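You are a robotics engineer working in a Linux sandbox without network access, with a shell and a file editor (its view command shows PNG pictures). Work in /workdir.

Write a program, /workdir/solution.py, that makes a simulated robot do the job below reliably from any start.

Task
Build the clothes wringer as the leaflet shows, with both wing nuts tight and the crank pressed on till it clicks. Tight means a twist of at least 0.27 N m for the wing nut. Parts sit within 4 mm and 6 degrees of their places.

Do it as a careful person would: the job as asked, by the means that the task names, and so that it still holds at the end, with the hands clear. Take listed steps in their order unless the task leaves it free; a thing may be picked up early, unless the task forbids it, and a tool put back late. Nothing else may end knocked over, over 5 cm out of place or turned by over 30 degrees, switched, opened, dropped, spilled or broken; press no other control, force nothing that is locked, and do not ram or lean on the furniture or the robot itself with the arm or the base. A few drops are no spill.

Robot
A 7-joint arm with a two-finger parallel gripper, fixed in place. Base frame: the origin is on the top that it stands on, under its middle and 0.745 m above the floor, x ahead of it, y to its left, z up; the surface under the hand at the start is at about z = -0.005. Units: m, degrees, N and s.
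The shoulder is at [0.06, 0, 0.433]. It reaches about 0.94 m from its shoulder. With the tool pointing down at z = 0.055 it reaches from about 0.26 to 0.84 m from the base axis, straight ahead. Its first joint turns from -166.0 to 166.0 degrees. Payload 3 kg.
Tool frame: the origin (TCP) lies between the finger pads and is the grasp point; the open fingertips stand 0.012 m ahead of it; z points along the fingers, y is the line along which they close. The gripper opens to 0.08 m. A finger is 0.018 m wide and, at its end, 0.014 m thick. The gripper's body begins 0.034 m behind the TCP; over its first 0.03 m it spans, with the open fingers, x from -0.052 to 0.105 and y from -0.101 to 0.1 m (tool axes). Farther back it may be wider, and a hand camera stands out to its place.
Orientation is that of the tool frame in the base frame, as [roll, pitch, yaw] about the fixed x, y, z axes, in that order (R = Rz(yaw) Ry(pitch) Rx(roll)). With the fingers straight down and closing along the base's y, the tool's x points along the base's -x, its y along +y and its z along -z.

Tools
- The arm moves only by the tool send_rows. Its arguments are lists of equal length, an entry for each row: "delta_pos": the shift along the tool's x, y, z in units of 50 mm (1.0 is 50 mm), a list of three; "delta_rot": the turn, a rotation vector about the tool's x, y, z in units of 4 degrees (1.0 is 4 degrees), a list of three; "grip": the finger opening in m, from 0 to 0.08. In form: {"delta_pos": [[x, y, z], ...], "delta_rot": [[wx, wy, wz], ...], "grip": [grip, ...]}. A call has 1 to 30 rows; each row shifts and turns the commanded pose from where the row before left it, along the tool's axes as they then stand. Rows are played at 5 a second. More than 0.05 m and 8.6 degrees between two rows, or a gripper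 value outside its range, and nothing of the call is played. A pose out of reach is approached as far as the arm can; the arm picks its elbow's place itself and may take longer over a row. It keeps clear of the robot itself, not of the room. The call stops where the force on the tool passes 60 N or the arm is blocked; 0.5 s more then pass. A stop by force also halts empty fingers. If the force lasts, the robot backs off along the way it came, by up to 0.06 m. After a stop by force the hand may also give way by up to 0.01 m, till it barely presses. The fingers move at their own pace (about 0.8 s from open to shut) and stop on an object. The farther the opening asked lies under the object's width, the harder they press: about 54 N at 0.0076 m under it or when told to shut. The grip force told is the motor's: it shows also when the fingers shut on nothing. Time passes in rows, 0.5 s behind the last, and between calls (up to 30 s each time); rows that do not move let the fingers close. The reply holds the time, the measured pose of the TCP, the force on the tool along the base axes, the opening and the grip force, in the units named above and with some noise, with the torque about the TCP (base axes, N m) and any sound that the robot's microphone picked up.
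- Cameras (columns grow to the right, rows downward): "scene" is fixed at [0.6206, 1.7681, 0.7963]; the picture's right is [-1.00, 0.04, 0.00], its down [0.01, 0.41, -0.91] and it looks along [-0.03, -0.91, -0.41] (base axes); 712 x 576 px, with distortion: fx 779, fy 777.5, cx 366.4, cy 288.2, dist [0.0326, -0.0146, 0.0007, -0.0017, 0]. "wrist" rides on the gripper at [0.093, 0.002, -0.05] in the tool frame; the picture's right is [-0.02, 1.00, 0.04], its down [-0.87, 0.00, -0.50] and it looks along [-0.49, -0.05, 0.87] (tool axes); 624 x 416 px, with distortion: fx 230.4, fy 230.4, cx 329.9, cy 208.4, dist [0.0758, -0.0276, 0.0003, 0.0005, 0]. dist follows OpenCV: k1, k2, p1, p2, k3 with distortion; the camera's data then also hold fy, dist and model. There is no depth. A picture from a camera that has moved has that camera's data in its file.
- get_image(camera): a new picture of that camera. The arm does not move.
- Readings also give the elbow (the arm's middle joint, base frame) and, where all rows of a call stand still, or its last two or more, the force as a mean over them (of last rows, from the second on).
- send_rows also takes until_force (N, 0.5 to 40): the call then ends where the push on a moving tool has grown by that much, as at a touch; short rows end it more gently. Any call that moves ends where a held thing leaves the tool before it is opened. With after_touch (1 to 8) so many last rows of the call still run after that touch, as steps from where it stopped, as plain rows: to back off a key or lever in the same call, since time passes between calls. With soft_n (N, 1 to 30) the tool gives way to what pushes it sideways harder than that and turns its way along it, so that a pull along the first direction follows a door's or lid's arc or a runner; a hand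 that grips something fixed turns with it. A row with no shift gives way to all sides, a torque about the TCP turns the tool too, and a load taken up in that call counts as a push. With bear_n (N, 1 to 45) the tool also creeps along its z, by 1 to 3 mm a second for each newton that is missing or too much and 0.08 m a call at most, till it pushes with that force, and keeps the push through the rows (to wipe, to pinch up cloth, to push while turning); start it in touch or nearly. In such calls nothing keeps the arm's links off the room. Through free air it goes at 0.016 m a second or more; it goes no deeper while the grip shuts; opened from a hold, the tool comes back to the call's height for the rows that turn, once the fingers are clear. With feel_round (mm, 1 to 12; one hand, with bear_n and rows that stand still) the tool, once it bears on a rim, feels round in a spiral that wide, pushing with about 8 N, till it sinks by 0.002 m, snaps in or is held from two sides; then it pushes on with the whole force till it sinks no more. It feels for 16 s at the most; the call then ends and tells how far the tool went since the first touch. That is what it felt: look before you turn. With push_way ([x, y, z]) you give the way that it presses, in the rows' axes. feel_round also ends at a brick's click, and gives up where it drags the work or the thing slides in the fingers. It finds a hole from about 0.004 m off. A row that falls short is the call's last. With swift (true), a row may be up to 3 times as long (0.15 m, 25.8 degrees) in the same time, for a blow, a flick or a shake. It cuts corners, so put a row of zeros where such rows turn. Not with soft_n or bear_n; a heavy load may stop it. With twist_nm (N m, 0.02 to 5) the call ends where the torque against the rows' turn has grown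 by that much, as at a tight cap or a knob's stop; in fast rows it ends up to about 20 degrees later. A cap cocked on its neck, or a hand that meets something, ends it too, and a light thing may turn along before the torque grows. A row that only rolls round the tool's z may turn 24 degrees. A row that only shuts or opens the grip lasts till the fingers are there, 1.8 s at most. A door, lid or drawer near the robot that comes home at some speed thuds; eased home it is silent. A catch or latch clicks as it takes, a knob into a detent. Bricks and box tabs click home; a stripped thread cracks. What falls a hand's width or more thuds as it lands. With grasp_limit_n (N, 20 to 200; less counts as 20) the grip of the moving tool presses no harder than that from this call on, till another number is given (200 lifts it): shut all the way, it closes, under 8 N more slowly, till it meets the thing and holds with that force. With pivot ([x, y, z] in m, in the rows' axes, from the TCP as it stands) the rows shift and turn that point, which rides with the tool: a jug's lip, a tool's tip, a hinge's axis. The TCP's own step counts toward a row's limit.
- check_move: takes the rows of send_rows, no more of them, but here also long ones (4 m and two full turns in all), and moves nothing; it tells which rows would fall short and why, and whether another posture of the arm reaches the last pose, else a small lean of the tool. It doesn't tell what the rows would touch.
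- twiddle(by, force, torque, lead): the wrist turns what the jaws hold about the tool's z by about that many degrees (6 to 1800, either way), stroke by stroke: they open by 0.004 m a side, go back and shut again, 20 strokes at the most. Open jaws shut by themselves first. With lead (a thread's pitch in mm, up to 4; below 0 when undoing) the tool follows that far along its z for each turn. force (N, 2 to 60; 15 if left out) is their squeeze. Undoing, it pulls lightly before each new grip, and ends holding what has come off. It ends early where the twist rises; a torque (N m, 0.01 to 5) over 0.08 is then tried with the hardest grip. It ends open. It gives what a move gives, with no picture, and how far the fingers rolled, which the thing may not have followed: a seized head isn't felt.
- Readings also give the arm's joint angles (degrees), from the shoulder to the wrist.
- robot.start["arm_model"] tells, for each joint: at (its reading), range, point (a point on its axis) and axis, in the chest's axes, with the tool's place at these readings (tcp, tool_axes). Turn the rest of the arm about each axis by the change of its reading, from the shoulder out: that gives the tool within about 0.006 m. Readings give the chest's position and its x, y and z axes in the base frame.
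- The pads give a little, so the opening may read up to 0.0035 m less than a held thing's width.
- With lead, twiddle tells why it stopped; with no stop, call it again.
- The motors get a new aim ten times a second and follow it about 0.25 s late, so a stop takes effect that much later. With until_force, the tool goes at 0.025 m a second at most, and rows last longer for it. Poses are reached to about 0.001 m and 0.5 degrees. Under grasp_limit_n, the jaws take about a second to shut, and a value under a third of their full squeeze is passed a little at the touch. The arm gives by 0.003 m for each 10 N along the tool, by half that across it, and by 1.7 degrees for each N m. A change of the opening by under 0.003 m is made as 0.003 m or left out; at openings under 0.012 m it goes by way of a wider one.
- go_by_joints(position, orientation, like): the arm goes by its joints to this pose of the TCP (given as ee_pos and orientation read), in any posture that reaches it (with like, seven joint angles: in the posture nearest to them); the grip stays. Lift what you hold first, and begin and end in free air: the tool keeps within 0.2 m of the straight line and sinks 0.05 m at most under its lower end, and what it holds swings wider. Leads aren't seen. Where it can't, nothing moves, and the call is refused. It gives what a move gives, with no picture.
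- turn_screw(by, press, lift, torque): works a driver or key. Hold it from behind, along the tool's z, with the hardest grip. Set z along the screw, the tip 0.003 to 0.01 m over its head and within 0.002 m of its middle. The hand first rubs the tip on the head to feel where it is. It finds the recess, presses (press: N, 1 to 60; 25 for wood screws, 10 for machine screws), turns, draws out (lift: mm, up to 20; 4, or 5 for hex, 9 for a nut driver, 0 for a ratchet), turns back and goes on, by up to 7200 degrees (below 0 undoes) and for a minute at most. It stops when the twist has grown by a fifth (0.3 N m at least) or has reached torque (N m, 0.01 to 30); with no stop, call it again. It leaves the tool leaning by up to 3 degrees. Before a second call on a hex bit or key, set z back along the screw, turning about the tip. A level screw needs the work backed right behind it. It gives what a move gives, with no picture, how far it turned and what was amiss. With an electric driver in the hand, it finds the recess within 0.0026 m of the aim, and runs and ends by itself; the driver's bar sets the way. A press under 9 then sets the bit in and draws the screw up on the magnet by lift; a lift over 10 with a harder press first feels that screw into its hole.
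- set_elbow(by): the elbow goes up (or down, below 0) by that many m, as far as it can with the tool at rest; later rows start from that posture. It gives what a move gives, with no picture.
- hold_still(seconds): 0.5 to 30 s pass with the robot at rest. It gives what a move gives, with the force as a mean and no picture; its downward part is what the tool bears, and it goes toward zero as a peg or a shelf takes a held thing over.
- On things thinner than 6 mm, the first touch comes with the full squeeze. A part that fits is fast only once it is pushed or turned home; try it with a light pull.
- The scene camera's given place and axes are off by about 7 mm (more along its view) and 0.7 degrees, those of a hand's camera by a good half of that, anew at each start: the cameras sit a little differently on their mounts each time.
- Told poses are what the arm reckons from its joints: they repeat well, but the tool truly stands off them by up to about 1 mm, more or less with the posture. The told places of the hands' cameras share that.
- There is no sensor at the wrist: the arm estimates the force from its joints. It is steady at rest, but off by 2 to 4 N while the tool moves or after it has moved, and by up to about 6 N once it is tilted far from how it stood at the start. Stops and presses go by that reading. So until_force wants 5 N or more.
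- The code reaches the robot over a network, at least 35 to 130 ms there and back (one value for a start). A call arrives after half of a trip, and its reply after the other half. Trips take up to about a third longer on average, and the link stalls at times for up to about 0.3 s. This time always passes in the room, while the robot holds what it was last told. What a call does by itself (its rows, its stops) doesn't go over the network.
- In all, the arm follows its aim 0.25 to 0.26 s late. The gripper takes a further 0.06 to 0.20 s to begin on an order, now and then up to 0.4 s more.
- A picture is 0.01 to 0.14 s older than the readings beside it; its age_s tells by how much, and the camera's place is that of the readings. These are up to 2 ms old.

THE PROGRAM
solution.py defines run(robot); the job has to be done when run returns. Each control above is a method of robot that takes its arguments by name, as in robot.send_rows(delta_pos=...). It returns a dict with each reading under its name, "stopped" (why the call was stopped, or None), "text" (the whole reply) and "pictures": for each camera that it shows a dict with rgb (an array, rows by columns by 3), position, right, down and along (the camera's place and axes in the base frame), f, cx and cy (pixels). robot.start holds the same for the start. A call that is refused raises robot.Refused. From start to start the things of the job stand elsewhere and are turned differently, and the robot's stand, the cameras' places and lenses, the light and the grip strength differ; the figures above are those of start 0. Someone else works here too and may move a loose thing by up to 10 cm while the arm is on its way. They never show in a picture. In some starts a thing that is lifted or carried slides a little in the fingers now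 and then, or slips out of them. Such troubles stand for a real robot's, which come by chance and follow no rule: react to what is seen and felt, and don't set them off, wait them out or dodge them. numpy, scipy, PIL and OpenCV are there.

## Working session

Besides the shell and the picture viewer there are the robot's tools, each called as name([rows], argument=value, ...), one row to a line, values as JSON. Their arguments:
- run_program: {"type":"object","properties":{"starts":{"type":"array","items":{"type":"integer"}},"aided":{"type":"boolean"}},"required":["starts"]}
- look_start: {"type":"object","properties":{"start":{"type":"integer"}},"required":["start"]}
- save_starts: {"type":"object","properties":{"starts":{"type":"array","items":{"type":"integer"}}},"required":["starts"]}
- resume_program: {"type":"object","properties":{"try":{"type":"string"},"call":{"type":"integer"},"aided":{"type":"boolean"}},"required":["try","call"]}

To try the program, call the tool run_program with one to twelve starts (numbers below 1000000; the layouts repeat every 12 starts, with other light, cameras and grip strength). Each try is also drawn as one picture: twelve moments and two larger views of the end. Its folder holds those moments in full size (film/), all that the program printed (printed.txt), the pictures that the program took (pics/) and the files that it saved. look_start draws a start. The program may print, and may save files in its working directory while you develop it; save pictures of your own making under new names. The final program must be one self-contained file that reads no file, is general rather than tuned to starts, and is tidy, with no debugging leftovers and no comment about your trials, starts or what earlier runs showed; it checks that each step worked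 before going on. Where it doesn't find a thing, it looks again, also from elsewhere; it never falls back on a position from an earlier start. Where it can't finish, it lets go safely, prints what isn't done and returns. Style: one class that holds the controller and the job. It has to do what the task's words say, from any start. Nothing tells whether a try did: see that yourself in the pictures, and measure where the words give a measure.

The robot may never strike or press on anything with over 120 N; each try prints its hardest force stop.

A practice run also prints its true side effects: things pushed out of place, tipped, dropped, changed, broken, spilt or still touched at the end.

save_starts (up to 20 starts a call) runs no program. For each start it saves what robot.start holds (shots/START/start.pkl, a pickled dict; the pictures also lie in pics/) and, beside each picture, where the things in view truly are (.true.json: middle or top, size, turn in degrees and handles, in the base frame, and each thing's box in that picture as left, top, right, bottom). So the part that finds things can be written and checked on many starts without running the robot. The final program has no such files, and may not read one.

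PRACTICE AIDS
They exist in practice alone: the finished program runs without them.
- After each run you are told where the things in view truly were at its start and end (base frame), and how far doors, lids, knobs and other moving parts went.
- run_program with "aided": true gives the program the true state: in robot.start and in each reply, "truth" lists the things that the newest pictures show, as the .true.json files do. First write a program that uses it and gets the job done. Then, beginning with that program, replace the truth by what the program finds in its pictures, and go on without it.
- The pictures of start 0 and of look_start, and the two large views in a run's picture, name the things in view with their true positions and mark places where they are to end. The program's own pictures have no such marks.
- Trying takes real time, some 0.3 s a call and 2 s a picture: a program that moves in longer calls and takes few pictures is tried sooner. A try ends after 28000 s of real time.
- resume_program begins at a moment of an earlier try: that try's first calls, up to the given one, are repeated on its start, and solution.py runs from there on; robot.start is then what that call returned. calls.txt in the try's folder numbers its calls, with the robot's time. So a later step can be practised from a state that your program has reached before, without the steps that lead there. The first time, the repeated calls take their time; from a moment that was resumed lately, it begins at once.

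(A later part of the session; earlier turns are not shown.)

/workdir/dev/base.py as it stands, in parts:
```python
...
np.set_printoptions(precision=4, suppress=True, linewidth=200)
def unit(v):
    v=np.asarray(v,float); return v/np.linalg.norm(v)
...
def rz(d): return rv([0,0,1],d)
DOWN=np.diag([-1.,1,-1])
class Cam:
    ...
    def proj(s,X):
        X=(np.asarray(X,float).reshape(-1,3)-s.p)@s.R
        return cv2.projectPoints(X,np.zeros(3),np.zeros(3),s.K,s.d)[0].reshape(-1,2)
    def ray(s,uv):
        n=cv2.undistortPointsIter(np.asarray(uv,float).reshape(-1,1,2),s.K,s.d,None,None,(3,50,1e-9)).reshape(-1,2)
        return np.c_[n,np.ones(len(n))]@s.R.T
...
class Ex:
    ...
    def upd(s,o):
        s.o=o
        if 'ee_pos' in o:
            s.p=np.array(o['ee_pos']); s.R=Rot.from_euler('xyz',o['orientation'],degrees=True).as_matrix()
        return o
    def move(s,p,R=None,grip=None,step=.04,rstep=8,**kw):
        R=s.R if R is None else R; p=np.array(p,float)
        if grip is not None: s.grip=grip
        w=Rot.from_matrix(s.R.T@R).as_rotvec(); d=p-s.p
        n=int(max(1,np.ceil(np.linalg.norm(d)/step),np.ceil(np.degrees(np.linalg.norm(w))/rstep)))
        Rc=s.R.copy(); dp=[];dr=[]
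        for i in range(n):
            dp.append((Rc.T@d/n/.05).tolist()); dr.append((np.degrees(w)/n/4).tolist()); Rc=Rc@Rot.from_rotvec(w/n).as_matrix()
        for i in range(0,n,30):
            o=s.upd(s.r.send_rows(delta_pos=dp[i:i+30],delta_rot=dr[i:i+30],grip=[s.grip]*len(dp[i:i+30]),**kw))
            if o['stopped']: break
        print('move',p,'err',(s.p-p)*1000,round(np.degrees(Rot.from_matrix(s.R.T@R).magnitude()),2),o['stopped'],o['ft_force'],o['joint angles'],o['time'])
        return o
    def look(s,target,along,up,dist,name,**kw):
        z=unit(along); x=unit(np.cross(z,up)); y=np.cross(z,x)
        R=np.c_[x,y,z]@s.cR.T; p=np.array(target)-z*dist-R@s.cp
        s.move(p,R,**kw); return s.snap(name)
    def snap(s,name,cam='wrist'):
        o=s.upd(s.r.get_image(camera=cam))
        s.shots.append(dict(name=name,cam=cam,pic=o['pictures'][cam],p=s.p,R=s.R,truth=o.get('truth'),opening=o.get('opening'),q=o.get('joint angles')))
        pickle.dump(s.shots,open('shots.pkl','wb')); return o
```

```bash
cd /workdir; cat > dev/e1.py <<'EOF'
def run(robot):
    print(os.getcwd(), os.path.exists('/workdir/dev/base.py'), os.cpu_count(), sys.version)
    t=time.process_time(); a=np.random.rand(1000,1000); a@a; print('cpu',time.process_time()-t)
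    t=time.process_time(); sum(i*i for i in range(3000000)); print('cpu',time.process_time()-t)
    print(dir(robot))
    e=Ex(robot)
    o=e.snap('s'); print(o['text']); print(o.keys()); print(o.get('truth'))
    o=e.move([0.42,0.42,0.36]); print(o['text']); print(o.keys(), o.get('pictures',{}).keys())
    e.move(e.p,rz(100)@DOWN)
    e.move(e.p,rz(200)@DOWN)
    n=unit([0.42,0.9,0]); c=np.array([0.31,0.15,0.15])
    al=-n*np.cos(np.radians(40))+np.array([0,0,-1])*np.sin(np.radians(40))
    e.look(c,al,[0,0,-1],0.28,'leaf')
    e.snap('sc','scene')
    u=np.cross([0,0,1],n)
    e.look(c+u*.08,al,[0,0,-1],0.27,'leaf')
    e.look(c-u*.08,al,[0,0,-1],0.27,'leaf')
EOF
cat dev/base.py dev/e1.py > solution.py; python3 -c "
import time,numpy as np
t=time.process_time(); a=np.random.rand(1000,1000); a@a; print('cpu',time.process_time()-t)
t=time.process_time(); sum(i*i for i in range(3000000)); print('cpu',time.process_time()-t)"; pip list 2>/dev/null; which gcc g++
```

```text
cpu 0.07748556000000001
cpu 0.22366290300000002
which: no gcc in (/usr/local/sbin:/usr/local/bin:/usr/sbin:/usr/bin:/sbin:/bin)
which: no g++ in (/usr/local/sbin:/usr/local/bin:/usr/sbin:/usr/bin:/sbin:/bin)
```

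run_program(starts=[9], aided=true)

```text
start 9: the program ran to its end; ended at 14 s after 11 calls; force stops 0; side effects: none; picture: runs/003_start9/film.png
truly, at the start (base frame, m): drip pan middle [0.636, 0.405, 0.02], turned -33.0 degrees; drive roller middle [0.759, 0.176, 0.033], turned -33.0 degrees; top roller middle [0.686, 0.211, 0.033], turned 147.0 degrees; top bar middle [0.877, 0.068, 0.024], turned -69.0 degrees; feed shelf middle [0.446, 0.498, 0.022], turned -36.0 degrees; bearing fork middle [0.279, 0.471, 0.04], turned 154.0 degrees; pressure block middle [0.335, 0.427, 0.022], turned -93.0 degrees; coil spring middle [0.151, 0.484, 0.02], turned 63.0 degrees; cloth guide middle [0.355, 0.654, 0.011], turned 150.0 degrees; steel washer middle [0.214, 0.558, 0.019], turned -37.0 degrees; bearing fork middle [0.121, 0.403, 0.04], turned -83.0 degrees; pressure block middle [0.227, 0.365, 0.022], turned -29.0 degrees; coil spring middle [0.163, 0.513, 0.02], turned -41.0 degrees; cloth guide middle [0.293, 0.365, 0.021], turned -175.0 degrees; steel washer middle [0.248, 0.624, 0.019], turned 169.0 degrees; wringer crank middle [0.398, 0.459, 0.042], turned 147.0 degrees
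truly, at the end (base frame, m): drip pan middle [0.636, 0.405, 0.02], turned -33.0 degrees; drive roller middle [0.759, 0.176, 0.033], turned -33.0 degrees; top roller middle [0.686, 0.211, 0.033], turned 147.0 degrees; top bar middle [0.877, 0.068, 0.024], turned -69.0 degrees; feed shelf middle [0.446, 0.498, 0.022], turned -36.0 degrees; bearing fork middle [0.279, 0.471, 0.04], turned 154.0 degrees; pressure block middle [0.335, 0.427, 0.022], turned -93.0 degrees; coil spring middle [0.151, 0.484, 0.02], turned 63.0 degrees; cloth guide middle [0.355, 0.654, 0.011], turned 150.0 degrees; steel washer middle [0.214, 0.558, 0.019], turned -37.0 degrees; bearing fork middle [0.121, 0.403, 0.04], turned -83.0 degrees; pressure block middle [0.227, 0.365, 0.022], turned -29.0 degrees; coil spring middle [0.163, 0.513, 0.02], turned -41.0 degrees; cloth guide middle [0.293, 0.365, 0.021], turned -175.0 degrees; steel washer middle [0.248, 0.624, 0.019], turned 169.0 degrees; wringer crank middle [0.398, 0.459, 0.042], turned 147.0 degrees
0.023], 'yaw': 150.0, 'tilt': 0, 'foot_top_z': [0.0, 0.023]}, {'name': 'steel washer', 'centre': [0.214, 0.558, 0.019], 'size': [0.021, 0.021, 0.003], 'yaw': -37.0, 'tilt': 0, 'foot_top_z': [0.017, 0.02]}, {'name': 'bearing fork', 'centre': [0.121, 0.403, 0.04], 'size': [0.024, 0.041, 0.062], 'yaw': -83.0, 'tilt': 0, 'foot_top_z': [0.009, 0.071]}, {'name': 'pressure block', 'centre': [0.227, 0.365, 0.022], 'size': [0.024, 0.041, 0.025], 'yaw': -29.0, 'tilt': 0, 'foot_top_z': [0.009, 0.035]}, {'name': 'coil spring', 'centre': [0.163, 0.513, 0.02], 'size': [0.015, 0.015, 0.021], 'yaw': -41.0, 'tilt': 0, 'foot_top_z': [0.009, 0.031]}, {'name': 'cloth guide', 'centre': [0.293, 0.365, 0.021], 'size': [0.021, 0.021, 0.023], 'yaw': -175.0, 'tilt':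 0, 'foot_top_z': [0.009, 0.033]}, {'name': 'steel washer', 'centre': [0.248, 0.624, 0.019], 'size': [0.021, 0.021, 0.003], 'yaw': 169.0, 'tilt': 0, 'foot_top_z': [0.017, 0.02]}, {'name': 'wringer crank', 'centre': [0.398, 0.459, 0.042], 'size': [0.057, 0.02, 0.066], 'yaw': 147.0, 'tilt': 0, 'foot_top_z': [0.009, 0.076]}]
move [0.42 0.42 0.36] err [0.4 0.6 0. ] 0.22 None [-0.2, 0.0, 0.0] [45.5, 5.7, 4.0, 122.4, -0.5, 52.1, 49.8] 1.5
time: 1.5
ee_pos: [0.4204, 0.4206, 0.36]
orientation: [-179.8, -0.1, 179.9]
ft_force: [-0.2, 0.0, 0.0]
moment: [0.1, -0.19, 0.02]
opening: 0.08
grip_force: 0.1
joint angles: [45.5, 5.7, 4.0, 122.4, -0.5, 52.1, 49.8]
elbow: [0.135, 0.0849, 0.7391]
joints allow a turn about the tool's z of: [70.0, -260.0]
chest position: [0.0001, -0.0001, 0.4331]
chest axes: [[1.0, 0.0, 0.0], [0.0, 1.0, 0.0], [0.0, 0.0, 1.0]]
dict_keys(['stopped', 'text', 'time', 'ee_pos', 'orientation', 'ft_force', 'moment', 'opening', 'grip_force', 'joint angles', 'elbow', "joints allow a turn about the tool's z of", 'chest position', 'chest axes', 'truth', 'pictures']) dict_keys([])
move [0.4204 0.4206 0.36  ] err [-0.9 -0.1 -0.5] 0.36 None [0.3, 0.3, 0.1] [39.8, 5.6, 9.9, 122.8, -1.3, 51.5, -49.9] 4.7
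move [0.4195 0.4205 0.3595] err [ 0.1 -0.2  0.4] 0.22 None [1.0, 0.8, 0.3] [34.0, 5.6, 15.7, 122.8, -1.8, 51.6, -149.3] 8.0
move [0.3629 0.2489 0.2999] err [-0.3651 -0.2952  0.1579] 0.19 None [0.5, 1.2, -0.8] [29.7, -8.8, 11.4, 148.0, -3.5, 52.2, -207.5] 10.1
move [0.2871 0.2758 0.2935] err [ 0.169   0.5157 -0.0142] 0.41 None [-0.2, 0.7, 0.5] [38.8, -13.5, 13.1, 153.9, 0.7, 51.5, -199.7] 11.6
move [0.4321 0.2081 0.2935] err [0.2797 0.7774 0.1858] 0.38 None [-0.2, 2.6, -0.3] [94.2, -6.0, -63.0, 142.3, -15.0, 51.9, -208.8] 13.7
```

```bash
cd /workdir; ls -R runs/003_start9; head -c 900 runs/003_start9/printed.txt; cat runs/003_start9/calls.txt | cut -c1-200; python3 -c "
from PIL import Image
import glob
fs=sorted(glob.glob('runs/003_start9/pics/*wrist.png'))
M=Image.new('RGB',(1248,832))
for i,f in enumerate(fs[:4]): M.paste(Image.open(f).rotate(180),((i%2)*624,(i//2)*416))
M.save('v/a.png')"
```

```text
runs/003_start9:
calls.txt
film
film.png
pics
printed.txt
shots.pkl
solution.py

runs/003_start9/film:
00_0s.png
01_0s.png
02_8s.png
03_8s.png
04_8s.png
05_8s.png
06_10s.png
07_10s.png
08_10s.png
09_10s.png
10_14s.png
11_14s.png

runs/003_start9/pics:
000_scene.json
000_scene.png
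000_wrist.json
000_wrist.png
001_wrist.json
001_wrist.png
007_wrist.json
007_wrist.png
008_scene.json
008_scene.png
010_wrist.json
010_wrist.png
012_wrist.json
012_wrist.png
/workdir/runs/003_start9 True 2 3.13.15 (main, Aug  5 2026, 12:25:43) [GCC 15.3.0]
cpu 0.04109952100000003
cpu 0.121354674
['Refused', '__class__', '__copy__', '__deepcopy__', '__delattr__', '__dict__', '__dir__', '__doc__', '__eq__', '__firstlineno__', '__format__', '__ge__', '__getattr__', '__getattribute__', '__getstate__', '__gt__', '__hash__', '__init__', '__init_subclass__', '__le__', '__lt__', '__module__', '__ne__', '__new__', '__reduce__', '__reduce_ex__', '__repr__', '__setattr__', '__sizeof__', '__static_attributes__', '__str__', '__subclasshook__', '__weakref__', '_answer', '_n', 'start']
taken
dict_keys(['stopped', 'text', 'taken', 'truth', 'pictures'])
[{'name': 'drip pan', 'centre': [0.636, 0.405, 0.02], 'size': [0.187, 0.055, 0.021], 'yaw': -33.0, 'tilt': 0, 'foot_top_z': [0.009, 0.031]}, {'name': 'drive roller', 'centre': [0.759, 0.176, 0.033], 'size': [0.039, 0.039, 0.21 0.2 s get_image
2 1.5 s send_rows
3 4.7 s send_rows
4 8.0 s send_rows
5 10.1 s send_rows
6 10.2 s get_image
7 10.3 s get_image
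8 11.6 s send_rows
9 11.7 s get_image
10 13.7 s send_rows
11 13.9 s get_image
```

View /workdir/v/a.png

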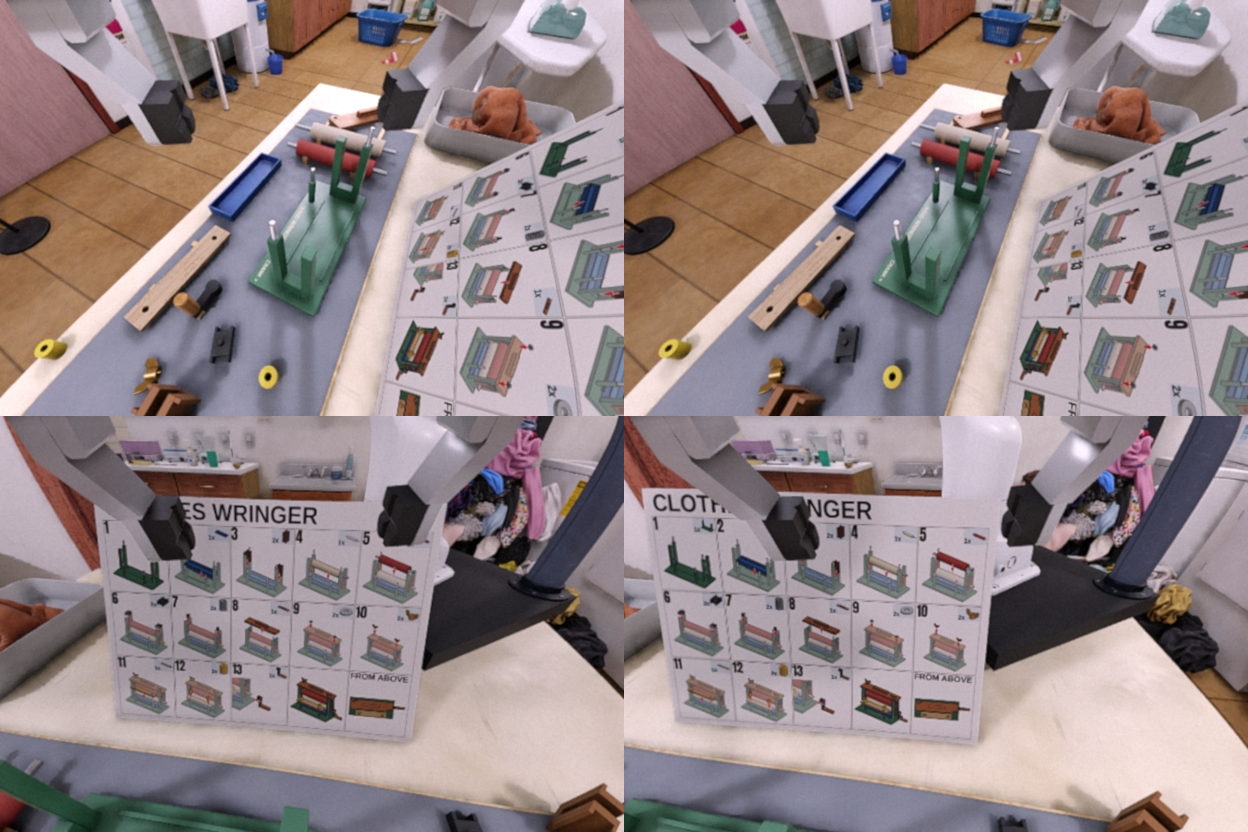

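```bash
cd /workdir; cat >> dev/base.py <<'EOF'
def tri(cams,uvs):
    A=np.zeros((3,3));b=np.zeros(3)
    for c,uv in zip(cams,uvs):
        d=unit(c.ray(uv)[0]);M=np.eye(3)-np.outer(d,d);A+=M;b+=M@c.p
    return np.linalg.solve(A,b)
EOF
python3 -c "
import sys; sys.path.insert(0,'dev')
from base import *
S=pickle.load(open('runs/003_start9/shots.pkl','rb'))
C=[Cam(s['pic']) for s in S if s['name']=='leaf']
sf=cv2.SIFT_create()
k=[sf.detectAndCompute(c.rgb,None) for c in C]
m=cv2.BFMatcher().knnMatch(k[1][1],k[2][1],k=2)
P=[]
for a,b in m:
    if a.distance<.7*b.distance:
        u,v=k[1][0][a.queryIdx].pt,k[2][0][a.trainIdx].pt
        X=tri(C[1:],[u,v])
        if np.linalg.norm(C[1].proj(X)-u)<2 and 280<u[0]<600 and 110<u[1]<290:P.append(X)
P=np.array(P);c=np.median(P,0)
for i in range(3):
    n=np.linalg.svd(P-P.mean(0))[2][2]; d=(P-P.mean(0))@n; P=P[abs(d)<2.5*d.std()]
print(len(P),P.mean(0),n,d.std())
for uv in [(623-117,831-720),(623-413,831-741),(623-441,831-504),(623-105,831-520)]:
    r=C[0].ray(uv)[0];print(C[0].p+r*((P.mean(0)-C[0].p)@n/(r@n)))
s=pickle.load(open('shots/9/start.pkl','rb'))
c=Cam(s['pictures']['scene']);w=Cam(s['pictures']['wrist'])
print(tri([c,w],[(335,179),(623-372,415-129)]),tri([c,w],[(432,238),(623-273,415-223)]))
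"
```

```text
250 [0.3558 0.1284 0.1199] [ 0.0336  0.3435 -0.9386] 0.06587527617799371
[0.4928 0.1857 0.1457]
[0.3083 0.3135 0.1859]
[2.0158 1.5343 0.6937]
[0.1985 1.2834 0.5369]
[0.5519 0.1966 0.1787] [0.4056 0.3448 0.1706]
```

```bash
cd /workdir; python3 -c "
import sys; sys.path.insert(0,'dev')
from base import *
S=pickle.load(open('runs/003_start9/shots.pkl','rb'))
C=[Cam(s['pic']) for s in S if s['name']=='leaf']
f=lambda u,v:(623-u%624,415-v%416)
for a,b in [((117,720),(675,722)),((413,741),(977,744)),((441,504),(1000,500)),((107,527),(656,523))]:
    print(tri(C[:2],[f(*a),f(*b)]))
"
```

```text
[0.5564 0.0742 0.0182]
[0.2063 0.2794 0.0263]
[0.1125 0.1322 0.2652]
[ 0.4855 -0.0429  0.237 ]
```

```bash
cd /workdir; cat > dev/e1.py <<'EOF'
def run(robot):
    e=Ex(robot)
    e.move([0.42,0.42,0.38])
    e.move(e.p,rz(90)@DOWN)
    e.move(e.p,rz(180)@DOWN)
    n=unit([0.52,0.85,0]); br=np.array([0.2,0.275,0.005]); bl=np.array([0.565,0.062,0.005]); up=np.array([-0.088,-0.143,0.26])
    al=-n*np.cos(np.radians(42))+np.array([0,0,-1])*np.sin(np.radians(42))
    for v,us in [(0.75,[.15,.5,.85]),(0.47,[.85,.5,.15]),(0.19,[.15,.5,.85])]:
        for u in us:
            c=br+(bl-br)*u+up*v
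            e.look(c,al,[0,0,-1],0.145,'leaf')
    e.snap('sc','scene')
EOF
cat dev/base.py dev/e1.py > solution.py
```

```text
(no output)
```

run_program(starts=[9])

```text
start 9: the program ran to its end; ended at 26 s after 22 calls; force stops 0; side effects: none; picture: runs/004_start9/film.png
truly, at the start (base frame, m): drip pan middle [0.636, 0.405, 0.02], turned -33.0 degrees; drive roller middle [0.759, 0.176, 0.033], turned -33.0 degrees; top roller middle [0.686, 0.211, 0.033], turned 147.0 degrees; top bar middle [0.877, 0.068, 0.024], turned -69.0 degrees; feed shelf middle [0.446, 0.498, 0.022], turned -36.0 degrees; bearing fork middle [0.279, 0.471, 0.04], turned 154.0 degrees; pressure block middle [0.335, 0.427, 0.022], turned -93.0 degrees; coil spring middle [0.151, 0.484, 0.02], turned 63.0 degrees; cloth guide middle [0.355, 0.654, 0.011], turned 150.0 degrees; steel washer middle [0.214, 0.558, 0.019], turned -37.0 degrees; bearing fork middle [0.121, 0.403, 0.04], turned -83.0 degrees; pressure block middle [0.227, 0.365, 0.022], turned -29.0 degrees; coil spring middle [0.163, 0.513, 0.02], turned -41.0 degrees; cloth guide middle [0.293, 0.365, 0.021], turned -175.0 degrees; steel washer middle [0.248, 0.624, 0.019], turned 169.0 degrees; wringer crank middle [0.398, 0.459, 0.042], turned 147.0 degrees
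truly, at the end (base frame, m): drip pan middle [0.636, 0.405, 0.02], turned -33.0 degrees; drive roller middle [0.759, 0.176, 0.033], turned -33.0 degrees; top roller middle [0.686, 0.211, 0.033], turned 147.0 degrees; top bar middle [0.877, 0.068, 0.024], turned -69.0 degrees; feed shelf middle [0.446, 0.498, 0.022], turned -36.0 degrees; bearing fork middle [0.279, 0.471, 0.04], turned 154.0 degrees; pressure block middle [0.335, 0.427, 0.022], turned -93.0 degrees; coil spring middle [0.151, 0.484, 0.02], turned 63.0 degrees; cloth guide middle [0.355, 0.654, 0.011], turned 150.0 degrees; steel washer middle [0.214, 0.558, 0.019], turned -37.0 degrees; bearing fork middle [0.121, 0.403, 0.04], turned -83.0 degrees; pressure block middle [0.227, 0.365, 0.022], turned -29.0 degrees; coil spring middle [0.163, 0.513, 0.02], turned -41.0 degrees; cloth guide middle [0.293, 0.365, 0.021], turned -175.0 degrees; steel washer middle [0.248, 0.624, 0.019], turned 169.0 degrees; wringer crank middle [0.398, 0.459, 0.042], turned 147.0 degrees
move [0.42 0.42 0.38] err [-0.1  0.4 -0.4] 0.14 None [0.0, 0.4, 0.0] [45.5, 4.2, 4.0, 121.2, -0.4, 54.8, 49.8] 1.4
move [0.4199 0.4204 0.3796] err [0.2 0.  0.7] 0.17 None [0.5, -0.3, 0.0] [41.3, 4.2, 8.2, 121.2, -0.7, 54.8, -40.2] 4.4
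move [0.4201 0.4204 0.3803] err [ 0.  -0.2 -0.8] 0.46 None [1.0, 0.9, 1.3] [37.2, 4.0, 12.3, 121.7, -0.8, 54.0, -130.2] 7.5
move [0.1973 0.138  0.2634] err [18.7476 25.8605 11.4741] 6.07 None [-0.3, 1.1, 0.0] [97.3, -69.8, -66.3, 173.8, -58.5, 80.2, -148.4] 11.9
move [0.325  0.0635 0.2634] err [ 0.1976  0.2105 -0.0259] 0.36 None [-0.1, 2.6, -0.7] [78.1, -63.9, -72.8, 166.6, -65.4, 78.8, -180.6] 13.5
move [ 0.4528 -0.0111  0.2634] err [ 0.7476 -0.4395 -0.1259] 0.15 None [-0.5, 0.9, -0.1] [85.5, -60.5, -84.6, 146.7, -69.7, 78.7, -194.6] 15.1
move [0.4774 0.029  0.1906] err [-1.2924  0.8205 -0.2259] 0.19 None [0.1, 0.8, 0.9] [101.3, -61.3, -99.3, 141.6, -77.7, 72.7, -186.9] 16.4
move [0.3496 0.1035 0.1906] err [-0.1424 -0.6295  0.1741] 0.35 None [0.1, 1.5, 1.1] [98.8, -59.8, -93.4, 160.1, -78.5, 70.4, -169.9] 18.0
move [0.2219 0.1781 0.1906] err [14.2076 -9.2795  0.8741] 0.4 None [1.4, 0.4, -0.3] [97.6, -23.5, -69.3, 173.9, -48.9, 35.5, -167.5] 20.5
move [0.2465 0.2181 0.1178] err [ -3.5324 -21.5195  31.7741] 0.19 None [0.0, 1.5, 0.4] [161.2, -8.2, -123.2, 169.7, -32.6, 18.6, -174.1] 22.2
move [0.3743 0.1436 0.1178] err [-0.6824  0.3305 -0.3259] 0.19 None [0.2, 0.7, -0.2] [144.1, -30.6, -130.6, 151.6, -65.0, 33.5, -170.9] 24.5
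move [0.502  0.069  0.1178] err [-0.6324 -1.3195 -0.3259] 0.46 None [0.0, 1.5, 0.0] [134.9, -40.4, -130.9, 134.8, -63.3, 43.5, -188.8] 26.1
```

```bash
cd /workdir; cat > dev/mont.py <<'EOF'
import sys,pickle
from PIL import Image, ImageDraw
def mont(ims,cols,out='v/a.png',labels=None):
    w=max(i.size[0] for i in ims);h=max(i.size[1] for i in ims)
    M=Image.new('RGB',(w*cols,h*((len(ims)+cols-1)//cols)))
    for i,im in enumerate(ims):
        M.paste(im,((i%cols)*w,(i//cols)*h))
        ImageDraw.Draw(M).text(((i%cols)*w+3,(i//cols)*h+2),str(labels[i] if labels else i),fill=(255,0,255))
    M.save(out)
if __name__=='__main__':
    S=pickle.load(open(f'runs/{sys.argv[1]}/shots.pkl','rb'))
    idx=list(eval(sys.argv[2]))
    mont([Image.fromarray(S[i]['pic']['rgb']).rotate(180 if S[i]['cam']=='wrist' else 0) for i in idx],int(sys.argv[3]),labels=idx)
EOF
python3 -c "
import sys; sys.path.insert(0,'dev')
from mont import *
S=pickle.load(open('runs/004_start9/shots.pkl','rb'))
mont([Image.fromarray(S[i]['pic']['rgb']).rotate(180).crop((100,110,500,310)).resize((800,400),Image.LANCZOS) for i in [2,1,0,3,4,5,8,7,6]],2)
"
```

```text
(no output)
```

View /workdir/v/a.png

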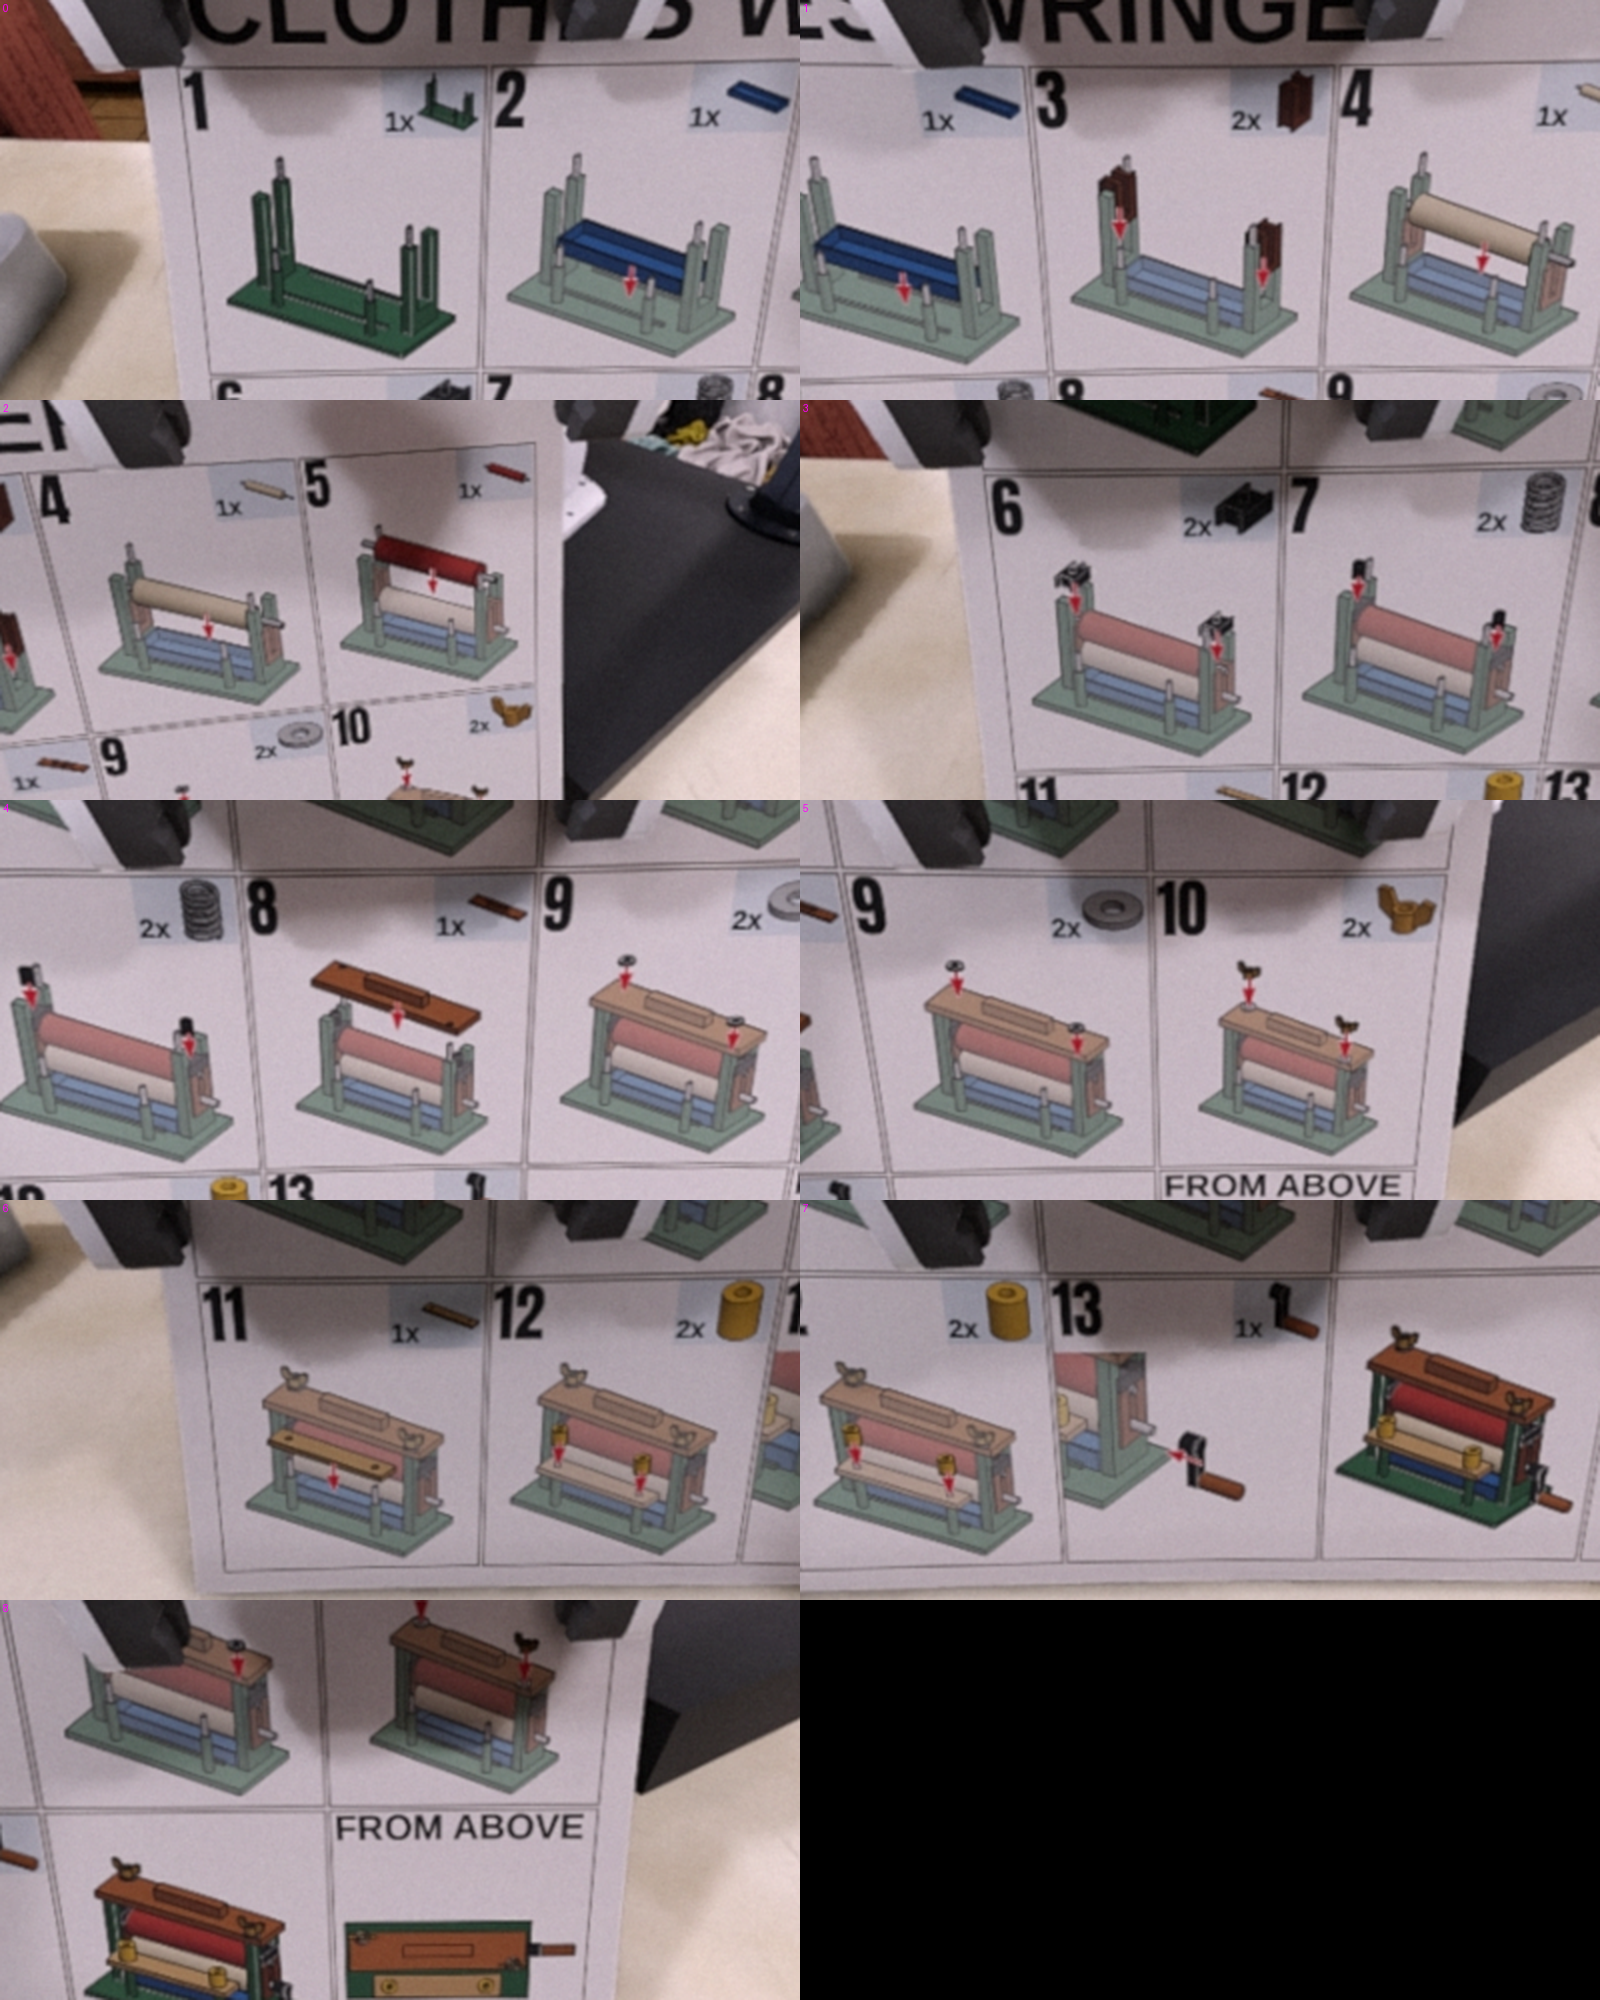

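```bash
cd /workdir; python3 - <<'EOF'
s=open('dev/base.py').read()
s=s.replace("        print('move',","        log('move',")
s=s.replace("def unit(v):","def log(*a):\n    with open('log.txt','a') as f: print(*a,file=f)\ndef unit(v):",1)
s=s.replace("    def look(s,","""    def psi(s):
        z=s.R[:,2]; ax=np.cross(z,[0,0,-1.]); a=np.arcsin(min(1,np.linalg.norm(ax)))
        T=Rot.from_rotvec(-ax/(np.linalg.norm(ax)+1e-12)*a); x=(T.inv().as_matrix()@s.R)[:,0]
        y=np.degrees(np.arctan2(-x[1],-x[0])); mid=np.degrees(np.arctan2(s.p[1],s.p[0]-.06))+45
        return (y-mid+180)%360-180+mid, T.as_rotvec()
    def go(s,p,psi,tilt=0,grip=None):
        p=np.array(p,float); p0=s.p; y0,t0=s.psi()
        if grip is not None: s.grip=grip
        t1=rz(psi)@np.array([0,1.,0])*np.radians(tilt)
        n=int(max(1,np.ceil(np.linalg.norm(p-p0)/.04),np.ceil((abs(psi-y0)+np.degrees(np.linalg.norm(t1-t0)))/8)))
        Rc=s.R;pc=p0;dp=[];dr=[]
        for i in range(1,n+1):
            u=i/n; R=Rot.from_rotvec(t0+(t1-t0)*u).as_matrix()@rz(y0+(psi-y0)*u)@DOWN; q=p0+(p-p0)*u
            dp.append((Rc.T@(q-pc)/.05).tolist()); dr.append((np.degrees(Rot.from_matrix(Rc.T@R).as_rotvec())/4).tolist()); Rc,pc=R,q
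        dp+=[[0,0,0]]*2; dr+=[[0,0,0]]*2
        for i in range(0,len(dp),30):
            o=s.upd(s.r.send_rows(delta_pos=dp[i:i+30],delta_rot=dr[i:i+30],grip=[s.grip]*len(dp[i:i+30])))
            if o['stopped']: break
        log('go',p,'err',((s.p-p)*1000).round(1),round(np.degrees(Rot.from_matrix(s.R.T@R).magnitude()),2),o['stopped'],o['ft_force'],o['joint angles'],o['time'])
    def view(s,t,psi,back,z,name,tilt=0,safe=None):
        p=np.array([t[0],t[1],z])-rz(psi)@np.array([back,0,0])
        if safe:
            y,_=s.psi()
            if s.p[2]<safe-.005: s.go([s.p[0],s.p[1],safe],y)
            s.go([p[0],p[1],max(safe,z)],psi,tilt)
        if not safe or z<safe: s.go(p,psi,tilt)
        s.snap(name)
    def look(s,""",1)
s=s.replace("q=o.get('joint angles')","q=s.q").replace("opening=o.get('opening')","opening=s.opening").replace("            s.p=np.array(o['ee_pos']);","            s.q=o['joint angles']; s.opening=o['opening']; s.p=np.array(o['ee_pos']);")
s=s.replace("        pickle.dump(s.shots,open('shots.pkl','wb')); return o","        return o\n    def save(s): pickle.dump(s.shots,open('shots.pkl','wb'))")
open('dev/base.py','w').write(s)
EOF
cat > dev/e1.py <<'EOF'
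def run(robot):
    e=Ex(robot); t0=time.time()
    T={}
    for x in robot.start['truth']: T.setdefault(x['name'],[]).append(x)
    r=T['top roller'][0]; yaw=r['yaw']; 
    d=np.array(r['centre'])-T['drive roller'][0]['centre']
    w=np.array(T['steel washer'][0]['centre'])-r['centre']
    if rz(yaw)[:,0]@w<0: yaw+=180
    F=rz(yaw); s=T['drip pan'][0]['size'][0]/.187
    near=r if d@F[:,0]>0 else T['drive roller'][0]
    c=np.array(near['centre'])+F@(rz(147).T@np.array([.479-.686,.271-.211,0]))*s; z0=T['drip pan'][0]['foot_top_z'][0]; c[2]=z0
    log('frame',c,yaw)
    for i in range(3): e.move(e.p)
    for i in range(6):
        o=e.upd(robot.send_rows(delta_pos=[[.004,0,0]],delta_rot=[[0,0,0]],grip=[.08])); log(o['ee_pos'],o['orientation'],o['ft_force'],o['time'])
    log('real',time.time()-t0)
    az=np.degrees(np.arctan2(c[1],c[0]-.06))
    for k,psi in enumerate([-90,-45,0,45,90,135,180]):
        e.view(c,az+psi,0.02 if abs(psi)>50 else -.06,z0+.3 if k==0 else z0+.22,'frame',tilt=[0,15,0,15,0,15,0][k],safe=.3 if k==0 else None)
    for sg in (1,-1):
        t=c+F[:,0]*sg*.11
        for psi in ([170,90,-80] if sg>0 else [-80,60,150]):
            e.view(t,az+psi,-.03,z0+.2,'post')
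    e.view(c,az+180,.09,z0+.11,'front',tilt=-15,safe=.22)
    e.view(c+F[:,0]*.11,az+170,.09,z0+.11,'front',tilt=-15)
    e.view(c+F[:,0]*.11,az-70,.07,z0+.10,'end',tilt=-10,safe=.22)
    e.view(c+F[:,0]*.11,az-70,.05,z0+.16,'end',tilt=-20)
    e.save()
    L=[('crank',T['wringer crank'][0]),('fork',T['bearing fork'][0]),('block',T['pressure block'][1 if s<.99 else 0]),('spring',T['coil spring'][1]),('washer',T['steel washer'][0]),('guide',T['cloth guide'][0]),('shelf',T['feed shelf'][0]),('pan',T['drip pan'][0]),('droller',T['drive roller'][0])]
    first=True
    for n,x in L:
        t=np.array(x['centre']); a=np.degrees(np.arctan2(t[1],t[0]-.06))
        z=z0+(.095 if n not in('washer','guide','spring') else .06)
        ps={'crank':[-100,-60],'block':[-100,-60],'shelf':[-90,90,170],'pan':[-90,90,170],'droller':[80,130]}.get(n,[-100,0,90,180])
        if n in('shelf','pan'): z=z0+.16
        for psi in ps:
            e.view(t,a+psi,-.02 if n not in ('crank','block') else .0,z,n,safe=.22 if n in('crank','shelf','pan','droller') else .12)
    e.go([e.p[0],e.p[1],.25],e.psi()[0])
    e.save(); log('real',time.time()-t0,len(e.shots))
EOF
cat dev/base.py dev/e1.py > solution.py
```

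```text
(no output)
```

run_program(starts=[9,0], aided=true)

```text
start 9: the program ran to its end; ended at 274 s after 166 calls; force stops 0; side effects: none; picture: runs/005_start9/film.png
truly, at the start (base frame, m): drip pan middle [0.636, 0.405, 0.02], turned -33.0 degrees; drive roller middle [0.759, 0.176, 0.033], turned -33.0 degrees; top roller middle [0.686, 0.211, 0.033], turned 147.0 degrees; top bar middle [0.877, 0.068, 0.024], turned -69.0 degrees; feed shelf middle [0.446, 0.498, 0.022], turned -36.0 degrees; bearing fork middle [0.279, 0.471, 0.04], turned 154.0 degrees; pressure block middle [0.335, 0.427, 0.022], turned -93.0 degrees; coil spring middle [0.151, 0.484, 0.02], turned 63.0 degrees; cloth guide middle [0.355, 0.654, 0.011], turned 150.0 degrees; steel washer middle [0.214, 0.558, 0.019], turned -37.0 degrees; bearing fork middle [0.121, 0.403, 0.04], turned -83.0 degrees; pressure block middle [0.227, 0.365, 0.022], turned -29.0 degrees; coil spring middle [0.163, 0.513, 0.02], turned -41.0 degrees; cloth guide middle [0.293, 0.365, 0.021], turned -175.0 degrees; steel washer middle [0.248, 0.624, 0.019], turned 169.0 degrees; wringer crank middle [0.398, 0.459, 0.042], turned 147.0 degrees
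truly, at the end (base frame, m): drip pan middle [0.636, 0.405, 0.02], turned -33.0 degrees; drive roller middle [0.759, 0.176, 0.033], turned -33.0 degrees; top roller middle [0.686, 0.211, 0.033], turned 147.0 degrees; top bar middle [0.877, 0.068, 0.024], turned -69.0 degrees; feed shelf middle [0.446, 0.498, 0.022], turned -36.0 degrees; bearing fork middle [0.279, 0.471, 0.04], turned 154.0 degrees; pressure block middle [0.335, 0.427, 0.022], turned -93.0 degrees; coil spring middle [0.151, 0.484, 0.02], turned 63.0 degrees; cloth guide middle [0.355, 0.654, 0.011], turned 150.0 degrees; steel washer middle [0.214, 0.558, 0.019], turned -37.0 degrees; bearing fork middle [0.121, 0.403, 0.04], turned -83.0 degrees; pressure block middle [0.227, 0.365, 0.022], turned -29.0 degrees; coil spring middle [0.163, 0.513, 0.02], turned -41.0 degrees; cloth guide middle [0.293, 0.365, 0.021], turned -175.0 degrees; steel washer middle [0.248, 0.624, 0.019], turned 169.0 degrees; wringer crank middle [0.398, 0.459, 0.042], turned 147.0 degrees

start 0: the program ran to its end; ended at 277 s after 166 calls; force stops 0; side effects: none; picture: runs/005_start0/film.png
truly, at the start (base frame, m): drip pan middle [0.707, 0.144, 0.015], turned 120.0 degrees; drive roller middle [0.678, -0.04, 0.027], turned -55.0 degrees; top roller middle [0.73, -0.097, 0.027], turned -55.0 degrees; top bar middle [0.868, -0.185, 0.017], turned 44.0 degrees; feed shelf middle [0.58, 0.323, 0.016], turned -60.0 degrees; bearing fork middle [0.291, 0.291, 0.035], turned -57.0 degrees; pressure block middle [0.3, 0.207, 0.011], turned 29.0 degrees; coil spring middle [0.249, 0.446, 0.005], turned 77.0 degrees; cloth guide middle [0.535, 0.442, 0.016], turned 93.0 degrees; steel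 washer middle [0.375, 0.459, 0.014], turned -73.0 degrees; bearing fork middle [0.237, 0.334, 0.035], turned -123.0 degrees; pressure block middle [0.353, 0.33, 0.017], turned 44.0 degrees; coil spring middle [0.303, 0.425, 0.015], turned -110.0 degrees; cloth guide middle [0.415, 0.338, 0.016], turned 105.0 degrees; steel washer middle [0.439, 0.496, 0.014], turned -51.0 degrees; wringer crank middle [0.538, 0.262, 0.014], turned -54.0 degrees
truly, at the end (base frame, m): drip pan middle [0.707, 0.144, 0.015], turned 120.0 degrees; drive roller middle [0.678, -0.04, 0.027], turned -55.0 degrees; top roller middle [0.73, -0.097, 0.027], turned -55.0 degrees; top bar middle [0.868, -0.185, 0.017], turned 44.0 degrees; feed shelf middle [0.58, 0.323, 0.016], turned -60.0 degrees; bearing fork middle [0.291, 0.291, 0.035], turned -57.0 degrees; pressure block middle [0.3, 0.207, 0.011], turned 29.0 degrees; coil spring middle [0.249, 0.446, 0.005], turned 77.0 degrees; cloth guide middle [0.535, 0.442, 0.016], turned 93.0 degrees; steel washer middle [0.375, 0.459, 0.014], turned -73.0 degrees; bearing fork middle [0.237, 0.334, 0.035], turned -123.0 degrees; pressure block middle [0.353, 0.33, 0.017], turned 44.0 degrees; coil spring middle [0.303, 0.425, 0.015], turned -110.0 degrees; cloth guide middle [0.415, 0.337, 0.016], turned 105.0 degrees; steel washer middle [0.439, 0.496, 0.014], turned -51.0 degrees; wringer crank middle [0.538, 0.262, 0.014], turned -54.0 degrees
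```

```bash
cd /workdir; ls runs; head -14 runs/005_start9/log.txt; grep real runs/00[56]*/log.txt; grep -v None runs/00[56]*/log.txt | grep go
```

```text
002_start9
003_start9
004_start9
005_start0
005_start9
frame [0.479 0.271 0.009] 147.0
move [0.36   0.3223 0.3276] err [0.  0.1 0. ] 0.0 None [0.0, -0.1, -0.1] [45.0, -9.4, 2.0, 146.3, 0.5, 43.1, 46.8] 0.8
move [0.36   0.3224 0.3276] err [-0.1  0.   0. ] 0.0 None [0.0, -0.1, -0.1] [45.0, -9.4, 2.0, 146.3, 0.5, 43.1, 46.8] 1.6
move [0.3599 0.3224 0.3276] err [0.1 0.  0. ] 0.0 None [0.0, 0.0, -0.1] [45.0, -9.4, 2.0, 146.3, 0.5, 43.1, 46.8] 2.5
[0.36, 0.3224, 0.3276] [180.0, 0.0, 179.9] [0.0, -0.1, -0.1] 3.3
[0.36, 0.3224, 0.3276] [180.0, 0.0, 179.9] [0.0, -0.1, -0.1] 4.1
[0.3591, 0.3224, 0.3272] [180.0, 0.0, 179.9] [-0.2, 0.1, -0.1] 5.0
[0.3592, 0.3224, 0.3272] [180.0, 0.0, 179.9] [-0.1, 0.1, -0.1] 5.8
[0.3592, 0.3224, 0.3272] [180.0, 0.0, 179.9] [-0.1, 0.0, -0.1] 6.6
[0.3592, 0.3224, 0.3272] [180.0, 0.0, 179.9] [-0.1, 0.1, -0.1] 7.5
real 5.204830646514893
go [0.4681 0.2878 0.309 ] err [ 0.1  0.1 -0.1] 0.1 None [0.0, 0.0, 0.2] [36.2, 1.9, -1.0, 136.0, 0.0, 42.2, 92.3] 10.1
go [0.5377 0.2584 0.229 ] err [-0.7 -0.1 -0.4] 0.14 None [0.5, 1.0, 0.4] [24.3, 21.8, 1.8, 119.4, 11.0, 51.3, 30.4] 12.9
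go [0.5294 0.3036 0.229 ] err [0.  0.1 0.4] 0.23 None [-0.2, 0.9, 0.3] [26.5, 19.5, 6.3, 125.7, -3.7, 34.7, 2.5] 15.6
runs/005_start0/log.txt:real 5.0339906215667725
runs/005_start0/log.txt:real 202.59105110168457 45
runs/005_start9/log.txt:real 5.204830646514893
runs/005_start9/log.txt:real 193.0205113887787 45
```

```bash
cd /workdir; python3 dev/mont.py 005_start9 "[0,4,6,7,8,9,10,13,14,15,16,17]" 3; cp v/a.png v/b.png; python3 dev/mont.py 005_start0 "[17,18,19,20,21,22,23,24,25,29,38,43]" 3
```

```text
(no output)
```

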